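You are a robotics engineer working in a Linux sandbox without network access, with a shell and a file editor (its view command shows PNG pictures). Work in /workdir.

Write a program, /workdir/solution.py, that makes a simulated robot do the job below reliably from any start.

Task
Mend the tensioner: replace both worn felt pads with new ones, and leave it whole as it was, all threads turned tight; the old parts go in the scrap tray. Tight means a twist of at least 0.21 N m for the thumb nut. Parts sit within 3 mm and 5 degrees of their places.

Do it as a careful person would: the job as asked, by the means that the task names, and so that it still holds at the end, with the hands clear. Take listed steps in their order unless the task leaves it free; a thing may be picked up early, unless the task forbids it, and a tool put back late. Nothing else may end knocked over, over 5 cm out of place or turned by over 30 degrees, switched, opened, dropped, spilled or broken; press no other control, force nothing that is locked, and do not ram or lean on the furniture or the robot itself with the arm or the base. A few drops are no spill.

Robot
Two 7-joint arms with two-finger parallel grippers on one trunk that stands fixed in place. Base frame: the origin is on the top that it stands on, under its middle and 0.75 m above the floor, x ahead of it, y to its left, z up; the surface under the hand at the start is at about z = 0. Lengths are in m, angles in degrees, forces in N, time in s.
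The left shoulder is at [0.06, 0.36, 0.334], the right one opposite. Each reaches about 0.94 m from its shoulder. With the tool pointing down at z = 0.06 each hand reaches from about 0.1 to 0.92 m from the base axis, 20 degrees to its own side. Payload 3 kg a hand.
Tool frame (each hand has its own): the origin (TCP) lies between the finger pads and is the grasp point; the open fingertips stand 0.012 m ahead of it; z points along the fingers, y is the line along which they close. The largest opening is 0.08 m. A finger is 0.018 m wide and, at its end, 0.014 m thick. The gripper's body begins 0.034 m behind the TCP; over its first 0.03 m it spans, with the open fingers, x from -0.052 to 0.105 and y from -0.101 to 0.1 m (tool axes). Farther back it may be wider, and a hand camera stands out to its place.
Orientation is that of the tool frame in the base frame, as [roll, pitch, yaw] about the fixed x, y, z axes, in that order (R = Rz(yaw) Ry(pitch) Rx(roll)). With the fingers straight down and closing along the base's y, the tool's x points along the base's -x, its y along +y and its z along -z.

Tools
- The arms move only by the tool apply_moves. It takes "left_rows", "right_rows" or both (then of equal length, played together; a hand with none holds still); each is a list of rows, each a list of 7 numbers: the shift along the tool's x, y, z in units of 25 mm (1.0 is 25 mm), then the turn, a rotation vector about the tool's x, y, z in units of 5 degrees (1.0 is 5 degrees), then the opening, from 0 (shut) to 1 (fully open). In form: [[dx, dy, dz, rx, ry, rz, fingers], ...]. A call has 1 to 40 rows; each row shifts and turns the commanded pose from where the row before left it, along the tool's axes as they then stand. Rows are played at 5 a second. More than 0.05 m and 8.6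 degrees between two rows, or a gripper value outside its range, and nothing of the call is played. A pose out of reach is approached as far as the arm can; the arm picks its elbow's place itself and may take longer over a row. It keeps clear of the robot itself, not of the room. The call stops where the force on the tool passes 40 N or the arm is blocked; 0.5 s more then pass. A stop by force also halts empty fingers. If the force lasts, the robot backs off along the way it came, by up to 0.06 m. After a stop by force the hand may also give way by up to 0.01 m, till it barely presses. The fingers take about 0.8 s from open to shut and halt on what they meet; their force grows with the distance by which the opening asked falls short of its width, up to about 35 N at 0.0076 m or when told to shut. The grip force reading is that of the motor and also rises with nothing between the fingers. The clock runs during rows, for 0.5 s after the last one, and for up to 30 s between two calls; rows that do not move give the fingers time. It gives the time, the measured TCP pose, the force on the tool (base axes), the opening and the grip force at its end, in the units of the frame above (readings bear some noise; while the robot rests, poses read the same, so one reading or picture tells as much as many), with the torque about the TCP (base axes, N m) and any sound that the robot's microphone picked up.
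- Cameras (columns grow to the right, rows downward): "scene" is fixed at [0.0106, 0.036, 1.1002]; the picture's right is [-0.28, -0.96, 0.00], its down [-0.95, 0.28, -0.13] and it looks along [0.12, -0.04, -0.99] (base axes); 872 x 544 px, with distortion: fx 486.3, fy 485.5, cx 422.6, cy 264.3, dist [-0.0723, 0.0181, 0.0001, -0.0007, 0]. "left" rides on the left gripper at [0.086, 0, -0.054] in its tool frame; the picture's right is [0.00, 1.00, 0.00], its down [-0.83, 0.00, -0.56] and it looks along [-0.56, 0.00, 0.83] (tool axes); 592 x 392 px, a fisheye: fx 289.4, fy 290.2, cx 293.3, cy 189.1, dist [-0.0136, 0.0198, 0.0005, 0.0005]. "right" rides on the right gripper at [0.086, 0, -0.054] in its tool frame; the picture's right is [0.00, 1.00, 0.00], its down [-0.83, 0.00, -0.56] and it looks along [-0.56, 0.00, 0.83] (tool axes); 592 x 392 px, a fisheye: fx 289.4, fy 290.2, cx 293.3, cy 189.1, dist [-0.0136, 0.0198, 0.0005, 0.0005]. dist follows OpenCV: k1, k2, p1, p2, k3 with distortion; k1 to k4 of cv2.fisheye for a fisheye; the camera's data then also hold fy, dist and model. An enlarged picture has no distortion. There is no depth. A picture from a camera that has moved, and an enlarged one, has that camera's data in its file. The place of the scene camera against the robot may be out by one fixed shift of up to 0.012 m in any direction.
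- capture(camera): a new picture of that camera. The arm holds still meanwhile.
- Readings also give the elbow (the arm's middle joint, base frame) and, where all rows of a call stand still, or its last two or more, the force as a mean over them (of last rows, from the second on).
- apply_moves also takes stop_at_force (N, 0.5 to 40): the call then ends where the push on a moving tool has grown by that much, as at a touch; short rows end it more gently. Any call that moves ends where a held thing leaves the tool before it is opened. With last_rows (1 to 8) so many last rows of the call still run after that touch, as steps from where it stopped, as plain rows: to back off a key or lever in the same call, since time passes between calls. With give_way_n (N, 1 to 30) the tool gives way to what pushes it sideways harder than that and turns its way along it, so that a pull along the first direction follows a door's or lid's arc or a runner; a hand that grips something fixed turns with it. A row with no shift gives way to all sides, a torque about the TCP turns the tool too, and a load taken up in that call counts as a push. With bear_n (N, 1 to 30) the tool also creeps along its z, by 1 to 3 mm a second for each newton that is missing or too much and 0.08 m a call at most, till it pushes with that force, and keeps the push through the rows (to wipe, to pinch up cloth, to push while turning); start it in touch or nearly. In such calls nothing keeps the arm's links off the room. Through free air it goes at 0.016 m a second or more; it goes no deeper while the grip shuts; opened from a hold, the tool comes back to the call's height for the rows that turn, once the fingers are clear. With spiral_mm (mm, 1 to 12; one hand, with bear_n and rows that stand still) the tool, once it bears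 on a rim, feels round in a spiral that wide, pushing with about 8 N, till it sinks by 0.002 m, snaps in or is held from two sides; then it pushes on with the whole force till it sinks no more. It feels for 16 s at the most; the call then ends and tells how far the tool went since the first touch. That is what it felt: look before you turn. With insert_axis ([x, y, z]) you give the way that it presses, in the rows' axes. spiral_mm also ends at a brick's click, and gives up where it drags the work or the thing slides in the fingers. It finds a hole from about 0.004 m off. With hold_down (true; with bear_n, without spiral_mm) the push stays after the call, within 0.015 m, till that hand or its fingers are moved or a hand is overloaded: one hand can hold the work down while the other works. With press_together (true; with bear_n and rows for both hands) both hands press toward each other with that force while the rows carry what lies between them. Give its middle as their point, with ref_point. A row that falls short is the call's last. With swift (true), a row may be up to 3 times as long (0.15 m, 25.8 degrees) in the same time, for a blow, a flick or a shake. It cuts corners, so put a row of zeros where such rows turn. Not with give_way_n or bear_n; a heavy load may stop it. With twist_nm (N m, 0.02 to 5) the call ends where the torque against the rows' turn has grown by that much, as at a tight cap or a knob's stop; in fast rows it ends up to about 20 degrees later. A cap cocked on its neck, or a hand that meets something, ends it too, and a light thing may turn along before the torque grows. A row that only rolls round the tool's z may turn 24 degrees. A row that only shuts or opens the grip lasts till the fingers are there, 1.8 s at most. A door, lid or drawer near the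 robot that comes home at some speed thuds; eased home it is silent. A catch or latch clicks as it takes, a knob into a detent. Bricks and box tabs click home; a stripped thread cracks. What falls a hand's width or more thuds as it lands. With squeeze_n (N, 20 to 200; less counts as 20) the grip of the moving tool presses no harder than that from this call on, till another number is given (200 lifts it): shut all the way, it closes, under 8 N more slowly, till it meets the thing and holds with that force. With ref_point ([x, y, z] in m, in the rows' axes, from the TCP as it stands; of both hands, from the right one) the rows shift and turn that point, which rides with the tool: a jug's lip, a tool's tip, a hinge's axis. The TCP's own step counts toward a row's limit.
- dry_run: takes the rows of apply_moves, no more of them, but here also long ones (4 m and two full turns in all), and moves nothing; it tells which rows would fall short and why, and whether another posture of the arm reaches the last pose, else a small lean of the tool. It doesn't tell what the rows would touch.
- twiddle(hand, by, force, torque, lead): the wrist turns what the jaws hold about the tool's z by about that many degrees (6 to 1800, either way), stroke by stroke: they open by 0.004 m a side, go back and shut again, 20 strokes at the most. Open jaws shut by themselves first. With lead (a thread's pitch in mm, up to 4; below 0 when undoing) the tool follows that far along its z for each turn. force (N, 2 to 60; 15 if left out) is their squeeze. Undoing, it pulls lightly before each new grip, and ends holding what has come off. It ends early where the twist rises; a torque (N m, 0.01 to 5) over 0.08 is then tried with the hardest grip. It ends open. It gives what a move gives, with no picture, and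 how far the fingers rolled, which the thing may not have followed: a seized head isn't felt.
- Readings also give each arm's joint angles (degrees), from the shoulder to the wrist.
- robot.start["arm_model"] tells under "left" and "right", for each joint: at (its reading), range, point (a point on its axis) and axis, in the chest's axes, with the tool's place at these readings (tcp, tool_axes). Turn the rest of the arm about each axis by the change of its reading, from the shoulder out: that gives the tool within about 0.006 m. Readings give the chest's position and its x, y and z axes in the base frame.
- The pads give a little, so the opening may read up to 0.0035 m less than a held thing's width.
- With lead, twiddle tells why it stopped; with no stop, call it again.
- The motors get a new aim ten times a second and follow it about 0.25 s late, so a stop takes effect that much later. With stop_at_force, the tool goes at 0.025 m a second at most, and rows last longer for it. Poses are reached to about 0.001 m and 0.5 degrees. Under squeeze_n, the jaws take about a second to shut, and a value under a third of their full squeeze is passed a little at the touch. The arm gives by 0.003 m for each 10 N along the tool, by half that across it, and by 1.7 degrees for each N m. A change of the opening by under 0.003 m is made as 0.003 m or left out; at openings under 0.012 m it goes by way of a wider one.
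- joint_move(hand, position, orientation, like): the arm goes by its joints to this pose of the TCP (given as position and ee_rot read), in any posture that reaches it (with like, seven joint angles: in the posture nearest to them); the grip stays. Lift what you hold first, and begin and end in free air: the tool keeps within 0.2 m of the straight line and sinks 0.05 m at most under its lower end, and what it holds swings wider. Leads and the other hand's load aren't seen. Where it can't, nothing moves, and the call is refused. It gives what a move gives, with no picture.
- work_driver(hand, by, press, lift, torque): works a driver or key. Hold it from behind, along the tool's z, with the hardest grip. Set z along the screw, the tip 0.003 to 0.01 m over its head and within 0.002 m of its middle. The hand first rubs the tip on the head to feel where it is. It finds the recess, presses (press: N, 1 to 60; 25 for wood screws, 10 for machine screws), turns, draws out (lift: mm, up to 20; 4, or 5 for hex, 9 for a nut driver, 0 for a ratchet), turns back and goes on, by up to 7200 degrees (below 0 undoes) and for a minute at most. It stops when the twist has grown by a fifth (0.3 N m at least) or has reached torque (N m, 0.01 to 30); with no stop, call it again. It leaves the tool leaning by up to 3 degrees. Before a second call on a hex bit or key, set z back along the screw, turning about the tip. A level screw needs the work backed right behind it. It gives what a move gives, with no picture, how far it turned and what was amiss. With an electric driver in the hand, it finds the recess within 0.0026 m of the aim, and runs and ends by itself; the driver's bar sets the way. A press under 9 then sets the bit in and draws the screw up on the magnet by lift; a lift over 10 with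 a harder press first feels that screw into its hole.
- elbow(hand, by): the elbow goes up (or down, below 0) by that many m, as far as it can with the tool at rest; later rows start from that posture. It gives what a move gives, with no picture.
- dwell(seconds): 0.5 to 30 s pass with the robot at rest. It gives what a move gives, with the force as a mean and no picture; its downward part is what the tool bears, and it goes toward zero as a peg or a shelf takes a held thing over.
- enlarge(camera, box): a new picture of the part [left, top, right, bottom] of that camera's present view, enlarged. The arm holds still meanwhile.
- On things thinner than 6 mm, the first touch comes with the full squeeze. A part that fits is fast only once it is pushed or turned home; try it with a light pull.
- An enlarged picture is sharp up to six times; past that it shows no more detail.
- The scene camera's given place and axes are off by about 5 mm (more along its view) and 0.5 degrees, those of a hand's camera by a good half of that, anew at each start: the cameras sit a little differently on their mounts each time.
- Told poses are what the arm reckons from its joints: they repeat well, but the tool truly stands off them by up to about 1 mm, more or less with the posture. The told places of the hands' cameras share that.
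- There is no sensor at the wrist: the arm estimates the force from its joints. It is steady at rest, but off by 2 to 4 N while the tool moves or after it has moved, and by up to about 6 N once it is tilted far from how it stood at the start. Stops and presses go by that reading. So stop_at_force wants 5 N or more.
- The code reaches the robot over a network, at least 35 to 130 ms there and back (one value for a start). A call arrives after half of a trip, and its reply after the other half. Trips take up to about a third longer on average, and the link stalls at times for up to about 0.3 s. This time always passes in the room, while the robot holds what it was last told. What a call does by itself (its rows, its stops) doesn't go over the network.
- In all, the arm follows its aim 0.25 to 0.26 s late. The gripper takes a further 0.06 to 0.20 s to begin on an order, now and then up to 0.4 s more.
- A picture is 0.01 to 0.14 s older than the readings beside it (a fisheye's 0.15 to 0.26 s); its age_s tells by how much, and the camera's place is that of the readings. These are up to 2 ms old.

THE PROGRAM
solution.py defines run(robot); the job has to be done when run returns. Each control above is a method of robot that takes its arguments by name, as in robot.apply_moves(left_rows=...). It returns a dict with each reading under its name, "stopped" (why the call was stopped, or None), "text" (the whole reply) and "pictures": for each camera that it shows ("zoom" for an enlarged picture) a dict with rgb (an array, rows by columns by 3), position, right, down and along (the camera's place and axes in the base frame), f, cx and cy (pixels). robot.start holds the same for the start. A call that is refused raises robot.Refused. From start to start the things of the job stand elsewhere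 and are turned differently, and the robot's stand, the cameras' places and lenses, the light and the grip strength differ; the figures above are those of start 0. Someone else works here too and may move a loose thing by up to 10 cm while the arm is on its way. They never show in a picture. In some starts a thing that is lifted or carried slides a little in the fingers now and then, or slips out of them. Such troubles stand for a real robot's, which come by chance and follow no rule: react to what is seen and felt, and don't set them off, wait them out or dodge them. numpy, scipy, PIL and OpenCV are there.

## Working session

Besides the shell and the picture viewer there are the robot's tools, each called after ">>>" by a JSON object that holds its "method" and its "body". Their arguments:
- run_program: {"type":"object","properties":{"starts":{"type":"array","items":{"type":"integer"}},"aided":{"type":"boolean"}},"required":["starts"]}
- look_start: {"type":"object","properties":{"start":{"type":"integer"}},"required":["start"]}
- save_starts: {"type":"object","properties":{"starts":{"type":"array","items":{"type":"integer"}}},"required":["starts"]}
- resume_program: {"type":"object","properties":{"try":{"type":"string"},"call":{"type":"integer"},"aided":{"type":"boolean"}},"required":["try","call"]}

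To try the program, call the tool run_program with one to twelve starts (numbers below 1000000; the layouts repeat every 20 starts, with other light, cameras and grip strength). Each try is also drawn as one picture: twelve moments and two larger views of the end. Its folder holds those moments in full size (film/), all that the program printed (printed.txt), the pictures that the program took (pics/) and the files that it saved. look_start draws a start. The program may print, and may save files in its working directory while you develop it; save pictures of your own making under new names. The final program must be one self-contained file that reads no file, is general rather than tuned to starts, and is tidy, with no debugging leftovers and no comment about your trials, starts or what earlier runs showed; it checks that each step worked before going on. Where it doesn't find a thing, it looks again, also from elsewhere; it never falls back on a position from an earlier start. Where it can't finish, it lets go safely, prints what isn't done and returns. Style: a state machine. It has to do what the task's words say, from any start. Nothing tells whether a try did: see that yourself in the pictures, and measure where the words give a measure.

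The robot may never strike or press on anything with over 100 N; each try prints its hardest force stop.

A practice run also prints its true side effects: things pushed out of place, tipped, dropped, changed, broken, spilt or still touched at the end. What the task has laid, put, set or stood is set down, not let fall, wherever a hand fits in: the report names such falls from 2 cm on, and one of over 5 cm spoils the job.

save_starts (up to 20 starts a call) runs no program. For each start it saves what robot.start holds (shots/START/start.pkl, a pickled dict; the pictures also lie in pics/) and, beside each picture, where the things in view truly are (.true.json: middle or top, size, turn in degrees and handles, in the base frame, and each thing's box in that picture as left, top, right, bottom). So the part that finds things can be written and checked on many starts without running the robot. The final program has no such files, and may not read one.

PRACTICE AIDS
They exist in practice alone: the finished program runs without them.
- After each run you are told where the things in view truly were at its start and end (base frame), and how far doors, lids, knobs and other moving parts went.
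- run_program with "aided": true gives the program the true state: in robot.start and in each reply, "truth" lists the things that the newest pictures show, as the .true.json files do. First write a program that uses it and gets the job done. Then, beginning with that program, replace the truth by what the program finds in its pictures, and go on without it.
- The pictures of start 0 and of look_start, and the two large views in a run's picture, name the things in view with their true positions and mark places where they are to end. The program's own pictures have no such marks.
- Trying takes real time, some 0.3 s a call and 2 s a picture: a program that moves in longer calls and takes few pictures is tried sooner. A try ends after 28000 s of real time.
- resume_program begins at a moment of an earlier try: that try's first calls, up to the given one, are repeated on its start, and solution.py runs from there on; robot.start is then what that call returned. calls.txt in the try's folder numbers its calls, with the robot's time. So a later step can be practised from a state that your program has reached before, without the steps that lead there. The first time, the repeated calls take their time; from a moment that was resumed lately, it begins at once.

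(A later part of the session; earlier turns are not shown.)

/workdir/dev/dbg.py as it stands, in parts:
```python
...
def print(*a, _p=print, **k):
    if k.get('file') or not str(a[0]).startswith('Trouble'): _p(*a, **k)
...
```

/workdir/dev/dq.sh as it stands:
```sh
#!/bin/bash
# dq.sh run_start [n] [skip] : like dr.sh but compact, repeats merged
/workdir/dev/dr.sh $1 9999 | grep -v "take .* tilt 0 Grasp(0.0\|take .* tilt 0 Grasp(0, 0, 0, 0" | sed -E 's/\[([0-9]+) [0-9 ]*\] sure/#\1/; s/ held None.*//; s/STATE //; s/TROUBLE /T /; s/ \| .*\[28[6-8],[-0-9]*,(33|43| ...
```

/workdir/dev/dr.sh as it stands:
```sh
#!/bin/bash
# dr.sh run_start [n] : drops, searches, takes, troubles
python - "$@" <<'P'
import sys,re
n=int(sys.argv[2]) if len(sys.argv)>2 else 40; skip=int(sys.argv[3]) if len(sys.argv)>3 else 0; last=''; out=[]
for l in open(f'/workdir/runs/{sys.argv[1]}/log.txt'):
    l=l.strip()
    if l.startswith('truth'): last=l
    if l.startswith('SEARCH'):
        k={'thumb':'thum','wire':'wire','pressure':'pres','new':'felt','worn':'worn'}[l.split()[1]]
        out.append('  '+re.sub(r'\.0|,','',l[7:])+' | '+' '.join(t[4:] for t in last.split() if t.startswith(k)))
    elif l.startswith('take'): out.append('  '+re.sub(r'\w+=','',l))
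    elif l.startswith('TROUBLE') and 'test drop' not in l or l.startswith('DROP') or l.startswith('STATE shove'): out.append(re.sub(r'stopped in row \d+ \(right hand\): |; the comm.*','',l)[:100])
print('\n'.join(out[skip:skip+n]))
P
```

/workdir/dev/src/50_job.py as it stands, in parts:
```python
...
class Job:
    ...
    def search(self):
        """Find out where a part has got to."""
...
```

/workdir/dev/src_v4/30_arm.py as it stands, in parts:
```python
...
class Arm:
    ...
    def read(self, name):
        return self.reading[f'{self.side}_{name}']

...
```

>>> {"method": "run_program", "body": {"starts": [604,610,611,612,613,614,615,616,617,618,619], "aided": true}}

```text
start 604: the program ran to its end; ended at 830 s after 497 calls; force stops 0; side effects: none; picture: runs/045_start604/film.png
truly, at the start (base frame, m): felt pad middle [0.093, 0.159, 0.005], turned -30.0 degrees; felt pad middle [0.304, 0.292, 0.005], turned -30.0 degrees; pressure plate middle [0.237, 0.13, 0.052], turned -90.0 degrees; wire guard middle [0.237, 0.13, 0.06], turned -90.0 degrees; thumb nut middle [0.237, 0.162, 0.072], turned -90.0 degrees; thumb nut middle [0.237, 0.098, 0.072], turned -90.0 degrees; worn felt pad middle [0.237, 0.13, 0.033], turned -90.0 degrees; worn felt pad middle [0.237, 0.13, 0.043], turned -90.0 degrees; scrap tray top [0.257, -0.16, 0.004], turned -90.0 degrees; leaflet middle [0.533, 0.029, 0.133], turned -84.0 degrees; scrap tray middle [0.257, -0.16, 0.014], turned -90.0 degrees; stock carton middle [0.597, -0.39, 0.05], turned -87.0 degrees
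truly, at the end (base frame, m): felt pad middle [0.237, 0.131, 0.033], turned -90.0 degrees; felt pad middle [0.237, 0.13, 0.043], turned -90.0 degrees; pressure plate middle [0.236, 0.131, 0.052], turned -90.0 degrees; wire guard middle [0.237, 0.13, 0.06], turned -90.0 degrees; thumb nut middle [0.237, 0.098, 0.072], turned -169.0 degrees; thumb nut middle [0.237, 0.162, 0.072], turned -113.0 degrees; worn felt pad middle [0.255, -0.185, 0.009], turned 179.0 degrees; worn felt pad middle [0.267, -0.136, 0.009], turned 0.0 degrees; scrap tray top [0.257, -0.16, 0.004], turned -90.0 degrees; scrap tray middle [0.257, -0.16, 0.014], turned -90.0 degrees; leaflet middle [0.533, 0.029, 0.133], turned -84.0 degrees; stock carton middle [0.597, -0.39, 0.05], turned -87.0 degrees
A thumb nut is tight, at 0.52 N m.
A thumb nut is tight, at 0.47 N m.
The tensioner is mended.

start 610: the program ran to its end; ended at 779 s after 483 calls; force stops 0; side effects: none; picture: runs/045_start610/film.png
truly, at the start (base frame, m): felt pad middle [0.225, 0.305, 0.005], turned 159.0 degrees; felt pad middle [0.353, 0.158, 0.005], turned 137.0 degrees; wire guard middle [0.287, -0.02, 0.06], turned -90.0 degrees; thumb nut middle [0.287, 0.012, 0.072], turned -90.0 degrees; thumb nut middle [0.287, -0.052, 0.072], turned -90.0 degrees; worn felt pad middle [0.287, -0.02, 0.033], turned -90.0 degrees; worn felt pad middle [0.287, -0.02, 0.043], turned -90.0 degrees; scrap tray top [0.307, -0.31, 0.004], turned -90.0 degrees; leaflet middle [0.572, -0.073, 0.133], turned -92.0 degrees; scrap tray middle [0.307, -0.31, 0.014], turned -90.0 degrees
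truly, at the end (base frame, m): felt pad middle [0.287, -0.019, 0.033], turned 90.0 degrees; wire guard middle [0.287, -0.02, 0.06], turned -90.0 degrees; thumb nut middle [0.287, -0.052, 0.072], turned -111.0 degrees; thumb nut middle [0.287, 0.012, 0.072], turned -114.0 degrees; worn felt pad middle [0.317, -0.331, 0.009], turned -179.0 degrees; worn felt pad middle [0.317, -0.287, 0.009], turned -180.0 degrees; scrap tray top [0.307, -0.31, 0.004], turned -90.0 degrees; leaflet middle [0.572, -0.073, 0.133], turned -92.0 degrees; scrap tray middle [0.307, -0.31, 0.014], turned -90.0 degrees
A thumb nut is tight, at 0.50 N m.
A thumb nut is tight, at 0.45 N m.
The tensioner is mended.

start 611: the program ran to its end; ended at 795 s after 482 calls; force stops 0; side effects: none; picture: runs/045_start611/film.png
truly, at the start (base frame, m): felt pad middle [0.164, 0.147, 0.005], turned -100.0 degrees; felt pad middle [0.336, 0.305, 0.005], turned -125.0 degrees; pressure plate middle [0.287, 0.08, 0.052], turned -90.0 degrees; wire guard middle [0.287, 0.08, 0.06], turned -90.0 degrees; thumb nut middle [0.287, 0.112, 0.072], turned -90.0 degrees; thumb nut middle [0.287, 0.048, 0.072], turned -90.0 degrees; worn felt pad middle [0.287, 0.08, 0.033], turned -90.0 degrees; worn felt pad middle [0.287, 0.08, 0.043], turned -90.0 degrees; scrap tray top [0.307, -0.21, 0.004], turned -90.0 degrees; leaflet middle [0.585, 0.17, 0.133], turned -77.0 degrees; scrap tray middle [0.307, -0.21, 0.014], turned -90.0 degrees; stock carton middle [0.647, -0.44, 0.05], turned -87.0 degrees
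truly, at the end (base frame, m): felt pad middle [0.287, 0.08, 0.033], turned -90.0 degrees; felt pad middle [0.287, 0.08, 0.043], turned -90.0 degrees; pressure plate middle [0.288, 0.08, 0.052], turned -90.0 degrees; wire guard middle [0.287, 0.08, 0.06], turned -90.0 degrees; thumb nut middle [0.287, 0.048, 0.072], turned -107.0 degrees; thumb nut middle [0.287, 0.112, 0.072], turned -115.0 degrees; worn felt pad middle [0.305, -0.236, 0.009], turned 180.0 degrees; worn felt pad middle [0.319, -0.184, 0.009], turned -1.0 degrees; scrap tray top [0.307, -0.21, 0.004], turned -90.0 degrees; scrap tray middle [0.307, -0.21, 0.014], turned -90.0 degrees
A thumb nut is tight, at 0.47 N m.
A thumb nut is tight, at 0.48 N m.
The tensioner is mended.

start 612: the program ran to its end; ended at 818 s after 507 calls; force stops 0; side effects: none; picture: runs/045_start612/film.png
truly, at the start (base frame, m): felt pad middle [0.22, 0.254, 0.005], turned -135.0 degrees; pressure plate middle [0.287, 0.08, 0.052], turned -90.0 degrees; wire guard middle [0.287, 0.08, 0.06], turned -90.0 degrees; thumb nut middle [0.287, 0.112, 0.072], turned -90.0 degrees; thumb nut middle [0.287, 0.048, 0.072], turned -90.0 degrees; worn felt pad middle [0.287, 0.08, 0.033], turned -90.0 degrees; worn felt pad middle [0.287, 0.08, 0.043], turned -90.0 degrees; scrap tray top [0.307, -0.21, 0.004], turned -90.0 degrees; leaflet middle [0.579, 0.1, 0.133], turned -87.0 degrees; scrap tray middle [0.307, -0.21, 0.014], turned -90.0 degrees; stock carton middle [0.647, -0.44, 0.05], turned -87.0 degrees
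truly, at the end (base frame, m): felt pad middle [0.287, 0.08, 0.033], turned -90.0 degrees; felt pad middle [0.287, 0.08, 0.043], turned 90.0 degrees; pressure plate middle [0.287, 0.08, 0.052], turned -90.0 degrees; wire guard middle [0.287, 0.08, 0.06], turned -90.0 degrees; thumb nut middle [0.287, 0.048, 0.072], turned -111.0 degrees; thumb nut middle [0.287, 0.112, 0.072], turned -113.0 degrees; worn felt pad middle [0.302, -0.233, 0.009], turned 0.0 degrees; worn felt pad middle [0.317, -0.188, 0.009], turned 0.0 degrees; scrap tray top [0.307, -0.21, 0.004], turned -90.0 degrees; scrap tray middle [0.307, -0.21, 0.014], turned -90.0 degrees
A thumb nut is tight, at 0.50 N m.
A thumb nut is tight, at 0.50 N m.
The tensioner is mended.

start 613: the program ran to its end; ended at 991 s after 655 calls; force stops 0; side effects: none; picture: runs/045_start613/film.png
truly, at the start (base frame, m): felt pad middle [0.232, 0.227, 0.005], turned -18.0 degrees; felt pad middle [0.175, -0.013, 0.005], turned 21.0 degrees; wire guard middle [0.287, 0.08, 0.06], turned -90.0 degrees; thumb nut middle [0.287, 0.112, 0.072], turned -90.0 degrees; thumb nut middle [0.287, 0.048, 0.072], turned -90.0 degrees; worn felt pad middle [0.287, 0.08, 0.033], turned -90.0 degrees; worn felt pad middle [0.287, 0.08, 0.043], turned -90.0 degrees; scrap tray top [0.307, -0.21, 0.004], turned -90.0 degrees; leaflet middle [0.56, 0.108, 0.133], turned -71.0 degrees; scrap tray middle [0.307, -0.21, 0.014], turned -90.0 degrees
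truly, at the end (base frame, m): felt pad middle [0.287, 0.081, 0.033], turned 90.0 degrees; felt pad middle [0.287, 0.081, 0.043], turned 90.0 degrees; wire guard middle [0.288, 0.08, 0.06], turned -90.0 degrees; thumb nut middle [0.287, 0.048, 0.072], turned -111.0 degrees; thumb nut middle [0.287, 0.112, 0.072], turned -112.0 degrees; worn felt pad middle [0.303, -0.232, 0.009], turned 0.0 degrees; worn felt pad middle [0.318, -0.187, 0.009], turned 0.0 degrees; scrap tray top [0.307, -0.21, 0.004], turned -90.0 degrees; scrap tray middle [0.307, -0.21, 0.014], turned -90.0 degrees
A thumb nut is tight, at 0.43 N m.
A thumb nut is tight, at 0.48 N m.
The tensioner is mended.

start 614: the program ran to its end; ended at 854 s after 535 calls; force stops 0; side effects: none; picture: runs/045_start614/film.png
truly, at the start (base frame, m): felt pad middle [0.193, 0.261, 0.005], turned 90.0 degrees; felt pad middle [0.392, 0.299, 0.005], turned 153.0 degrees; wire guard middle [0.287, 0.08, 0.06], turned -90.0 degrees; thumb nut middle [0.287, 0.112, 0.072], turned -90.0 degrees; thumb nut middle [0.287, 0.048, 0.072], turned -90.0 degrees; scrap tray top [0.307, -0.21, 0.004], turned -90.0 degrees; leaflet middle [0.616, 0.079, 0.133], turned -93.0 degrees; scrap tray middle [0.307, -0.21, 0.014], turned -90.0 degrees
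truly, at the end (base frame, m): felt pad middle [0.287, 0.08, 0.033], turned 90.0 degrees; felt pad middle [0.287, 0.079, 0.043], turned 90.0 degrees; wire guard middle [0.287, 0.08, 0.06], turned -90.0 degrees; thumb nut middle [0.287, 0.048, 0.072], turned -113.0 degrees; thumb nut middle [0.287, 0.112, 0.072], turned -114.0 degrees; worn felt pad middle [0.304, -0.232, 0.009], turned 0.0 degrees; worn felt pad middle [0.319, -0.188, 0.009], turned 0.0 degrees; scrap tray top [0.307, -0.21, 0.004], turned -90.0 degrees; scrap tray middle [0.307, -0.21, 0.014], turned -90.0 degrees
A thumb nut is tight, at 0.52 N m.
A thumb nut is tight, at 0.35 N m.
The tensioner is mended.

start 615: the program ran to its end; ended at 1427 s after 908 calls; force stops 0; side effects: none; picture: runs/045_start615/film.png
truly, at the start (base frame, m): felt pad middle [0.263, 0.26, 0.005], turned 122.0 degrees; felt pad middle [0.18, 0.035, 0.005], turned -72.0 degrees; pressure plate middle [0.287, 0.08, 0.052], turned -90.0 degrees; wire guard middle [0.287, 0.08, 0.06], turned -90.0 degrees; thumb nut middle [0.287, 0.112, 0.072], turned -90.0 degrees; thumb nut middle [0.287, 0.048, 0.072], turned -90.0 degrees; worn felt pad middle [0.287, 0.08, 0.033], turned -90.0 degrees; worn felt pad middle [0.287, 0.08, 0.043], turned -90.0 degrees; scrap tray top [0.307, -0.21, 0.004], turned -90.0 degrees; leaflet middle [0.541, 0.138, 0.133], turned -85.0 degrees
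truly, at the end (base frame, m): felt pad middle [0.287, 0.079, 0.043], turned 90.0 degrees; felt pad middle [0.286, 0.079, 0.033], turned -90.0 degrees; pressure plate middle [0.451, -0.224, 0.004], turned -89.0 degrees; wire guard middle [0.12, 0.164, 0.004], turned -90.0 degrees; thumb nut middle [0.192, 0.134, 0.008], turned 78.0 degrees; thumb nut middle [0.285, -0.079, 0.008], turned 165.0 degrees; worn felt pad middle [0.304, -0.232, 0.009], turned 0.0 degrees; worn felt pad middle [0.32, -0.187, 0.009], turned 0.0 degrees; scrap tray top [0.307, -0.21, 0.004], turned -90.0 degrees; leaflet middle [0.541, 0.138, 0.133], turned -85.0 degrees; scrap tray middle [0.307, -0.21, 0.014], turned -90.0 degrees
Not finished. On the studs: nothing; thumb nuts: off and off; worn pads in the tray: 2 of 2.

start 616: the program ran to its end; ended at 816 s after 486 calls; force stops 0; side effects: none; picture: runs/045_start616/film.png
truly, at the start (base frame, m): felt pad middle [0.198, 0.196, 0.005], turned 173.0 degrees; felt pad middle [0.33, 0.22, 0.005], turned -30.0 degrees; wire guard middle [0.287, -0.02, 0.06], turned -90.0 degrees; thumb nut middle [0.287, 0.012, 0.072], turned -90.0 degrees; thumb nut middle [0.287, -0.052, 0.072], turned -90.0 degrees; worn felt pad middle [0.287, -0.02, 0.033], turned -90.0 degrees; worn felt pad middle [0.287, -0.02, 0.043], turned -90.0 degrees; scrap tray top [0.307, -0.31, 0.004], turned -90.0 degrees; leaflet middle [0.574, -0.11, 0.133], turned -92.0 degrees; stock carton middle [0.647, -0.54, 0.05], turned -87.0 degrees; scrap tray middle [0.307, -0.31, 0.014], turned -90.0 degrees
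truly, at the end (base frame, m): felt pad middle [0.287, -0.02, 0.043], turned -90.0 degrees; wire guard middle [0.288, -0.02, 0.06], turned -90.0 degrees; thumb nut middle [0.287, -0.052, 0.072], turned -112.0 degrees; thumb nut middle [0.287, 0.012, 0.072], turned -115.0 degrees; worn felt pad middle [0.316, -0.335, 0.009], turned 179.0 degrees; worn felt pad middle [0.317, -0.286, 0.009], turned -180.0 degrees; scrap tray top [0.307, -0.31, 0.004], turned -90.0 degrees; leaflet middle [0.574, -0.11, 0.133], turned -92.0 degrees; scrap tray middle [0.307, -0.31, 0.014], turned -90.0 degrees
A thumb nut is tight, at 0.48 N m.
A thumb nut is tight, at 0.38 N m.
The tensioner is mended.

start 617: the program ran to its end; ended at 1001 s after 696 calls; force stops 0; side effects: none; picture: runs/045_start617/film.png
truly, at the start (base frame, m): felt pad middle [0.17, 0.25, 0.005], turned 20.0 degrees; felt pad middle [0.3, 0.326, 0.005], turned -28.0 degrees; pressure plate middle [0.287, 0.08, 0.052], turned -90.0 degrees; wire guard middle [0.287, 0.08, 0.06], turned -90.0 degrees; thumb nut middle [0.287, 0.112, 0.072], turned -90.0 degrees; thumb nut middle [0.287, 0.048, 0.072], turned -90.0 degrees; worn felt pad middle [0.287, 0.08, 0.033], turned -90.0 degrees; worn felt pad middle [0.287, 0.08, 0.043], turned -90.0 degrees; scrap tray top [0.307, -0.21, 0.004], turned -90.0 degrees; leaflet middle [0.556, 0.031, 0.133], turned -81.0 degrees; scrap tray middle [0.307, -0.21, 0.014], turned -90.0 degrees; stock carton middle [0.647, -0.44, 0.05], turned -87.0 degrees
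truly, at the end (base frame, m): felt pad middle [0.287, 0.081, 0.033], turned 90.0 degrees; felt pad middle [0.287, 0.08, 0.043], turned -90.0 degrees; pressure plate middle [0.286, 0.08, 0.052], turned -90.0 degrees; wire guard middle [0.288, 0.079, 0.06], turned 90.0 degrees; thumb nut middle [0.287, 0.048, 0.072], turned -4.0 degrees; thumb nut middle [0.287, 0.112, 0.072], turned -59.0 degrees; worn felt pad middle [0.306, -0.236, 0.019], turned 1.0 degrees; worn felt pad middle [0.312, -0.243, 0.009], turned 0.0 degrees; scrap tray top [0.307, -0.21, 0.004], turned -90.0 degrees; scrap tray middle [0.307, -0.21, 0.014], turned -90.0 degrees; leaflet middle [0.556, 0.031, 0.133], turned -81.0 degrees
A thumb nut is tight, at 0.60 N m.
A thumb nut is tight, at 0.44 N m.
The tensioner is mended.

start 618: the program ran to its end; ended at 884 s after 550 calls; force stops 0; side effects: none; picture: runs/045_start618/film.png
truly, at the start (base frame, m): felt pad middle [0.143, -0.04, 0.005], turned -96.0 degrees; felt pad middle [0.233, 0.226, 0.005], turned -165.0 degrees; pressure plate middle [0.287, 0.03, 0.052], turned -90.0 degrees; wire guard middle [0.287, 0.03, 0.06], turned -90.0 degrees; thumb nut middle [0.287, 0.062, 0.072], turned -90.0 degrees; thumb nut middle [0.287, -0.002, 0.072], turned -90.0 degrees; worn felt pad middle [0.287, 0.03, 0.033], turned -90.0 degrees; worn felt pad middle [0.287, 0.03, 0.043], turned -90.0 degrees; scrap tray top [0.307, -0.26, 0.004], turned -90.0 degrees; leaflet middle [0.605, -0.019, 0.133], turned -96.0 degrees; scrap tray middle [0.307, -0.26, 0.014], turned -90.0 degrees; stock carton middle [0.647, -0.49, 0.05], turned -87.0 degrees
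truly, at the end (base frame, m): felt pad middle [0.287, 0.03, 0.033], turned -90.0 degrees; wire guard middle [0.287, 0.03, 0.06], turned -90.0 degrees; thumb nut middle [0.287, -0.002, 0.072], turned -107.0 degrees; thumb nut middle [0.287, 0.062, 0.072], turned -107.0 degrees; worn felt pad middle [0.318, -0.282, 0.009], turned 1.0 degrees; worn felt pad middle [0.32, -0.238, 0.009], turned 180.0 degrees; scrap tray top [0.307, -0.26, 0.004], turned -90.0 degrees; scrap tray middle [0.307, -0.26, 0.014], turned -90.0 degrees; leaflet middle [0.605, -0.019, 0.133], turned -96.0 degrees
A thumb nut is tight, at 0.32 N m.
A thumb nut is tight, at 0.37 N m.
The tensioner is mended.

start 619: the program ran to its end; ended at 1171 s after 746 calls; force stops 0; side effects: none; picture: runs/045_start619/film.png
truly, at the start (base frame, m): felt pad middle [0.19, 0.19, 0.005], turned 98.0 degrees; felt pad middle [0.157, -0.024, 0.005], turned 141.0 degrees; pressure plate middle [0.287, -0.02, 0.052], turned -90.0 degrees; wire guard middle [0.287, -0.02, 0.06], turned -90.0 degrees; thumb nut middle [0.287, 0.012, 0.072], turned -90.0 degrees; thumb nut middle [0.287, -0.052, 0.072], turned -90.0 degrees; worn felt pad middle [0.287, -0.02, 0.033], turned -90.0 degrees; worn felt pad middle [0.287, -0.02, 0.043], turned -90.0 degrees; scrap tray top [0.307, -0.31, 0.004], turned -90.0 degrees; leaflet middle [0.561, 0.059, 0.133], turned -81.0 degrees; scrap tray middle [0.307, -0.31, 0.014], turned -90.0 degrees; stock carton middle [0.647, -0.54, 0.05], turned -87.0 degrees
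truly, at the end (base frame, m): pressure plate middle [0.286, -0.019, 0.052], turned -90.0 degrees; wire guard middle [0.287, -0.02, 0.06], turned -90.0 degrees; thumb nut middle [0.287, -0.052, 0.072], turned -124.0 degrees; thumb nut middle [0.287, 0.012, 0.072], turned -114.0 degrees; worn felt pad middle [0.317, -0.335, 0.009], turned 179.0 degrees; worn felt pad middle [0.317, -0.286, 0.009], turned -180.0 degrees; scrap tray top [0.307, -0.31, 0.004], turned -90.0 degrees; scrap tray middle [0.307, -0.31, 0.014], turned -90.0 degrees; leaflet middle [0.561, 0.059, 0.133], turned -81.0 degrees
A thumb nut is tight, at 0.49 N m.
A thumb nut is tight, at 0.44 N m.
The tensioner is mended.
```

```bash
cd /workdir/dev; ./dq.sh 045_start615 40; for s in 613 617 619 618; do echo == $s; ./dq.sh 045_start$s 14; done
```

```text
  take new pad tilt 0 Grasp(0, 15, 0, 0, 0, 0.016)
T fit_part 223 the new pad does not go down on the studs
  new pad #232 0.31 [274 79 36] tilt 117 bearing 86 | [263,260,5]/122.0/0 [286,79,80]/-88.0/13
T search 248 the new pad is not near where it was
T fit_part 286 the new pad does not go down on the studs
   x3
T set_aside 381 the new pad has left the fingers
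  new pad #390 0.54 [287 79 44] tilt 179 bearing 90
T lift_off 416 the new pad is not seen on the stack
  new pad #425 0.56 [287 79 44] tilt 1 bearing 89
T lift_off 451 the new pad is not seen on the stack
  new pad #460 0.54 [287 80 44] tilt 179 bearing 90
T lift_off 486 the new pad is not seen on the stack
  new pad #495 0.54 [287 80 44] tilt 179 bearing 90
T lift_off 521 the new pad is not seen on the stack
  new pad #530 0.52 [287 79 44] tilt 2 bearing 90
T lift_off 556 the new pad is not seen on the stack
  new pad #565 0.52 [287 80 45] tilt 2 bearing 90
T lift_off 591 the new pad is not seen on the stack
  new pad #600 0.54 [287 80 44] tilt 1 bearing 89
T lift_off 626 the new pad is not seen on the stack
  new pad #635 0.48 [287 80 44] tilt 179 bearing -90
T lift_off 661 the new pad is not seen on the stack
  new pad #670 0.50 [286 80 44] tilt 1 bearing -90
T lift_off 696 the new pad is not seen on the stack
  new pad #705 0.49 [287 80 44] tilt 1 bearing -90
T lift_off 731 the new pad is not seen on the stack
  new pad #740 0.49 [287 80 44] tilt 179 bearing -91
T lift_off 766 the new pad is not seen on the stack
  new pad #775 0.48 [287 80 44] tilt 1 bearing 90
T lift_off 801 the new pad is not seen on the stack
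  new pad #810 0.50 [287 80 44] tilt 179 bearing 90
T lift_off 836 the new pad is not seen on the stack
  new pad #845 0.46 [286 79 44] tilt 180 bearing -90
T lift_off 871 the new pad is not seen on the stack
  new pad #880 0.47 [287 80 44] tilt 178 bearing 90
T lift_off 906 the new pad is not seen on the stack
== 613
  new pad #205 0.69 [296 246 6] tilt 1 bearing 163 | [296,247,5]/-17.0/0 [175,-13,5]/21.0/0
T fit_part 352 the held thing left the tool
  wire guard #361 0.60 [213 85 6] tilt 179 bearing -99 | [213,86,4]/-99.0/180
shove call 377 t566
  wire guard #387 0.67 [203 14 6] tilt 3 bearing -99 | [203,15,4]/-99.0/180
== 617
T set_aside 60 the held thing left the tool
  thumb nut #69 0.61 [193 89 8] tilt 6 bearing -105 | [287,112,72]/-90.0/0 [193,89,8]/115.0/0
T set_aside 125 the held thing left the tool
  thumb nut #134 0.61 [228 -60 8] tilt 3 bearing 11 | [227,-60,8]/-85.0/0 [193,89,8]/115.0/0
  take new pad tilt 0 Grasp(-0.012, -15, 10, 0, 0, 0.016)
T fetch 404 the held thing left the tool
  wire guard #413 0.72 [119 135 5] tilt 180 bearing -90 | [119,135,4]/-90.0/0
  take wire guard tilt 0 Grasp(0, 0, 10, 0, 0, 0.016)
T fetch 465 the held thing left the tool
  wire guard #474 0.70 [285 255 5] tilt 179 bearing -0 | [285,255,4]/180.0/0
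  take thumb nut tilt 0 Grasp(0, 0, 0, 255, 0, 0.016)
== 619
T fetch 208 the arm fell short
  new pad #217 0.63 [158 -24 5] tilt 3 bearing 141 | [190,190,5]/98.0/0 [157,-24,5]/141.0/0
  take new pad tilt 0 Grasp(0, 0, 10, 180, 0, 0.016)
== 618
  take new pad tilt 0 Grasp(0, 30, 0, 0, 0, 0.016)
T fetch 213 the arm fell short
  new pad #222 0.78 [144 -40 5] tilt 180 bearing 84 | [143,-40,5]/-96.0/0 [233,226,5]/-165.0/0
```

```bash
cd /workdir/dev; cat st.sh; ./st.sh 045_start615 203 230 truth 170; python ov.py /tmp/a.png 4 390 runs/045_start615 216:new 232:raw 236:raw 244:raw 2>&1 | tail -1
```

```text
#!/bin/bash
# st.sh run_start from to : log between two calls
awk -v a=$2 -v b=$3 '{ if ($1 ~ /^[0-9]+$/) n=$1; else if ($1=="truth"||$1=="dry") n=$2; if (n>=a && n<=b) print }' /workdir/runs/$1/log.txt | sed "s/'right_rows'/r/; s/'stop_at_force'/sf/; s/the force on the tool changed by as much as was asked.*/TOUCH/; s/, /,/g" | grep -v "${4:-^zzz}" | cut -c1-${5:-200}
   203 t394.5 {r: 12,sf: 8} [180.7,35.6,15.2] [180.0,-0.1,-57.1] F [-0.2,0.3,-0.7] Mz -0.13 op 0.0497 0.0 J [-60,-31,145,145,62,19,-95]  
   204 t395.7 {r: 1} [179.8,35.5,15.1] [179.6,0.2,-57.1] F [-0.1,-0.7,-2.5] Mz -0.1 op 0.0315 3.0 J [-60,-30,145,145,62,20,-95]  
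   205 t397.5 {r: 1} [180.0,35.5,15.3] [179.7,0.2,-57.1] F [-0.7,-0.6,-2.3] Mz -0.16 op 0.0274 4.8 J [-60,-30,145,145,62,20,-95]  
   206 t398.4 {r: 1} [180.0,35.4,15.3] [179.7,0.2,-57.0] F [-0.7,-0.6,-2.4] Mz -0.15 op 0.0274 4.2 J [-60,-30,145,145,62,20,-95]  
   207 t400.0 {r: 5,sf: 15} [179.8,35.2,34.5] [179.7,0.2,-57.1] F [0.7,-1.2,-2.5] Mz -0.07 op 0.0274 4.0 J [-57,-27,140,147,57,21,-91]  
   208 t401.7 {r: 5} [180.6,35.0,120.8] [179.7,0.2,-57.1] F [-0.7,-1.5,-0.7] Mz -0.18 op 0.0274 4.1 J [-28,-12,105,153,26,26,-69]  
STATE decide call 208 t402 held new pad [] ['off','off'] [-1,-1] loose [('pressure plate',[452.0,-225.0]),('wire guard',[120.0,165.0]),('thumb nut',[192.0,134.0]),('thumb
STATE fit_part call 208 t402 held new pad [] ['off','off'] [-1,-1] loose [('pressure plate',[452.0,-225.0]),('wire guard',[120.0,165.0]),('thumb nut',[192.0,134.0]),('thu
   210 t404.3 {r: 9} [287.6,79.2,119.6] [179.8,-0.1,-89.7] F [-0.5,-2.5,-1.1] Mz 0.0 op 0.0274 4.1 J [-54,-28,120,136,42,38,-57]  
   211 t405.2 {r: 1} [287.8,79.3,107.5] [-180.0,0.1,-89.7] F [0.2,-2.2,-0.3] Mz 0.01 op 0.0274 4.3 J [-56,-29,122,136,44,36,-58]  
   212 t406.1 {r: 1} [287.6,79.2,107.5] [-180.0,0.1,-89.7] F [0.1,-2.0,-0.3] Mz -0.01 op 0.0274 4.2 J [-56,-29,122,136,44,36,-58]  
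  see 213 new pad (287.7 82.3 100.7|-0.1 2.0 -95.2) sup 0.81 r1.38 b0.95 g114 groove0.93
  hold True new pad (-3.1 0.1 -2.3|-0.1 1.9 -5.5)
   214 t407.5 {r: 1} [288.0,75.9,110.1] [179.6,-1.6,-84.7] F [0.1,-1.5,-0.5] Mz -0.1 op 0.0274 4.7 J [-56,-29,122,136,41,38,-61]  
   215 t410.1 {r: 33,sf: 6.0} [288.2,76.5,96.3] [179.6,-1.7,-84.4] F [0.5,-0.6,-1.4] Mz -0.11 op 0.0271 3.1 J [-58,-30,124,135,43,37,-63] : TOUCH
   216 t411.3 {r: 26,sf: 6.0} [288.2,76.4,94.9] [179.6,-1.7,-84.3] F [-0.8,-1.0,0.0] Mz -0.1 op 0.0271 2.8 J [-58,-31,125,135,44,37,-63]  TOUCH
   217 t414.5 {r: 3,'bear_n': 8} [287.9,76.0,86.2] [179.7,-1.4,-84.9] F [-0.5,-2.4,1.6] Mz -0.09 op 0.0269 1.5 J [-60,-32,126,135,46,36,-64]  it sank and bears again,or i
   218 t418.6 {r: 21,sf: 6.0} [288.2,75.6,57.8] [179.8,-1.3,-84.9] F [1.1,-0.4,1.0] Mz -0.17 op 0.0262 0.0 J [-64,-35,132,134,50,34,-67] : TOUCH
   219 t419.9 {r: 7,sf: 6.0} [288.0,75.7,57.6] [179.8,-1.0,-84.9] F [0.2,-1.5,0.8] Mz -0.07 op 0.0262 0.0 J [-64,-35,132,134,51,33,-68]  TOUCH
   220 t427.4 {r: 3,'bear_n': 8} [288.2,75.6,52.9] [179.2,-0.2,-86.1] F [-0.2,-3.1,1.0] Mz -0.23 op 0.0262 0.0 J [-65,-36,133,133,53,33,-68]  it sank and bears again,or i
   221 t428.6 {r: 5,sf: 6.0} [289.1,76.1,52.5] [179.2,-0.2,-86.2] F [3.2,-1.9,1.6] Mz -0.27 op 0.0262 0.1 J [-65,-36,133,133,53,33,-68]  TOUCH
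   222 t430.0 {r: 5,sf: 6.0} [289.3,76.3,52.4] [179.1,-0.2,-86.1] F [3.3,-3.1,1.3] Mz -0.23 op 0.0262 0.1 J [-65,-36,133,133,53,33,-69]  TOUCH
   223 t447.1 {r: 3,'bear_n': 8} [290.9,71.4,50.2] [179.1,0.1,-90.1] F [3.8,0.2,5.5] Mz -0.16 op 0.0262 0.0 J [-64,-36,132,134,55,33,-67]  ['the right tool went since the
TROUBLE fit_part 223 the new pad does not go down on the studs
STATE recover call 223 t447 held new pad [] ['off','off'] [-1,-1] loose [('pressure plate',[452.0,-225.0]),('wire guard',[120.0,165.0]),('thumb nut',[192.0,134.0]),('thum
   224 t447.9 {r: 1} [290.8,71.2,50.1] [179.1,0.1,-90.0] F [3.9,0.0,5.3] Mz -0.19 op 0.0262 0.2 J [-64,-36,132,134,56,33,-67]  
   225 t449.9 {r: 1} [290.5,70.9,51.3] [179.1,0.0,-90.0] F [0.5,-2.5,-0.4] Mz -0.11 op 0.0382 0.1 J [-64,-36,132,134,55,33,-66]  
   227 t451.7 {r: 5,sf: 15} [290.0,69.6,70.1] [179.3,-0.1,-90.0] F [-1.7,-1.5,-7.5] Mz -0.16 op 0.0384 1.0 J [-61,-34,128,135,52,34,-64]  
   228 t452.9 {r: 3} [290.2,69.8,117.9] [179.1,0.0,-90.0] F [-0.8,-0.9,-2.1] Mz -0.19 op 0.0382 0.0 J [-53,-28,118,137,44,38,-59]  
STATE decide call 228 t453 held None [] ['off','off'] [-1,-1] loose [('pressure plate',[452.0,-225.0]),('wire guard',[120.0,165.0]),('thumb nut',[192.0,134.0]),('thumb nu
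STATE search call 228 t453 held None [] ['off','off'] [-1,-1] loose [('pressure plate',[452.0,-225.0]),('wire guard',[120.0,165.0]),('thumb nut',[192.0,134.0]),('thumb nu
   230 t456.4 {r: 13} [261.0,79.6,147.0] [-179.7,0.1,167.1] F [0.3,-1.9,-2.8] Mz -0.18 op 0.08 0.0 J [-34,-43,101,136,57,52,39]  
ValueError: 216 is not in list
```

```bash
cd /workdir/dev; python ov.py /tmp/a.png 3 500 runs/045_start615 213:new 232:raw 236:raw 240:raw 244:raw 248:raw 2>&1 | tail -1; grep -a "truth 2[0-4]" ../runs/045_start615/log.txt | grep -o "truth [0-9]*\|felt[^ ]*" | tr '\n' ' '
```

```text
truth 21 felt[263,260,5]/122.0/0 felt[180,35,5]/-72.0/0 truth 213 felt[263,260,5]/122.0/0 felt[288,80,97]/-95.0/0 truth 232 felt[263,260,5]/122.0/0 felt[286,79,80]/-88.0/13 truth 236 felt[263,260,5]/122.0/0 felt[286,79,80]/-88.0/13 truth 240 felt[263,260,5]/122.0/0 felt[286,79,80]/-88.0/13 truth 244 felt[263,260,5]/122.0/0 felt[286,79,80]/-88.0/13 truth 248 felt[263,260,5]/122.0/0 felt[286,79,80]/-88.0/13 
```

View /tmp/a.png

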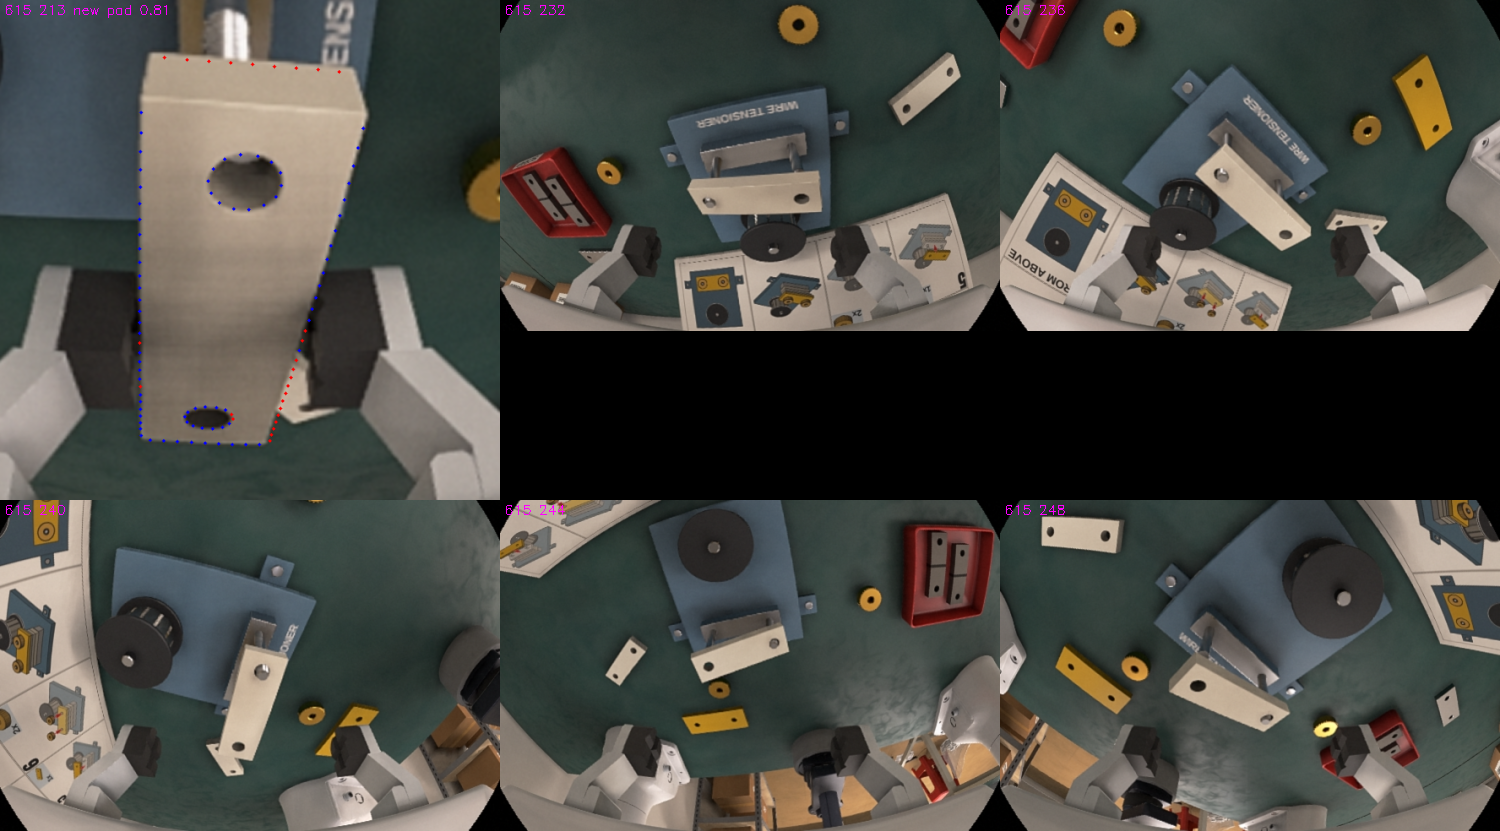

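```bash
cd /workdir/dev; python - <<'E'
import glob,re,numpy as np
rows=[]
for f in sorted(glob.glob('/workdir/runs/04[0-9]_*/log.txt')):
    L=open(f).read().split('\n'); take=''; st=''
    for i,l in enumerate(L):
        if l.startswith('  take'): take=l
        if l.startswith('STATE'): st=l.split()[1]
        m=re.match(r'  hold True new pad \((.*) (.*) (.*)\|(.*) (.*) (.*)\)',l)
        if m and st=='fit_part':
            see=re.search(r'\((\S+) (\S+) (\S+)\|\S+ \S+ (\S+)\) sup (\S+)',L[i-1]); tr=re.findall(r'felt\[(-?\d+),(-?\d+),(\d+)\]/(\S+)/',L[i-2]); tr=[t for t in tr if int(t[2])>80]
            nxt=next(x for x in L[i:] if x.startswith(('STATE','TROUBLE','END'))); spir=sum('bear_n' in x for x in L[i:L.index(nxt,i)])
            sk=re.search(r'Grasp\((?:along=)?(\S+), (?:skew=)?(\S+),',take)
            if tr: rows.append((abs(float(m[6])),f[14:26],sk and sk[2],float(m[1]),float(m[3]),round(float(see[2])-int(tr[0][1]),1),round(float(see[3])-5-int(tr[0][2]),1),see[5],spir,nxt[:7]))
rows.sort(); print(len(rows), np.percentile([r[0] for r in rows],[50,75,90])); print('err',np.percentile([abs(r[5]) for r in rows],[50,90,99]))
for r in rows[-14:]: print(*r)
print([r for r in rows[:-14] if r[8] or abs(r[5])>1.2])
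E
```

```text
52 [0.2 0.3 0.4]
err [0.35  1.09  1.892]
0.3 044_start604 0 0.3 0.4 0.0 0.1 0.89 0 STATE d
0.3 045_start613 0 1.2 0.2 -0.8 0.7 0.89 0 STATE d
0.3 045_start615 0 -1.2 1.1 -0.2 0.9 0.95 3 TROUBLE
0.3 045_start615 0 0.6 1.5 -0.3 1.2 0.93 3 TROUBLE
0.4 044_start600 0 -0.3 1.3 -0.7 0.5 0.98 0 STATE d
0.4 044_start605 0 0.1 0.9 -0.8 0.2 0.88 0 STATE d
0.4 044_start605 0 0.4 1.3 -0.2 0.4 0.83 1 STATE d
0.4 044_start606 45 4.1 0.5 -0.1 0.4 0.88 0 STATE d
0.4 045_start604 0 1.3 -0.6 -0.1 0.7 0.91 0 STATE d
0.4 045_start614 0 -0.4 0.4 -0.6 0.9 0.89 1 STATE d
0.4 045_start616 0 -1.1 0.1 0.7 0.5 0.94 0 STATE d
1.1 042_start509 -30 2.4 -0.4 -0.5 -0.3 0.94 0 STATE d
4.5 045_start614 15 -3.9 -1.4 1.5 -1.8 0.93 1 STATE d
5.5 045_start615 15 -3.1 -2.3 2.3 -1.3 0.81 3 TROUBLE
[(0.2, '045_start615', '0', 0.2, 1.9, -0.1, 0.3, '0.97', 3, 'TROUBLE'), (0.2, '045_start619', '0', 0.0, -1.1, -1.3, 0.0, '0.84', 1, 'STATE d'), (0.3, '044_start604', '0', 0.0, 0.7, -0.7, 0.4, '0.88', 1, 'STATE d')]
```

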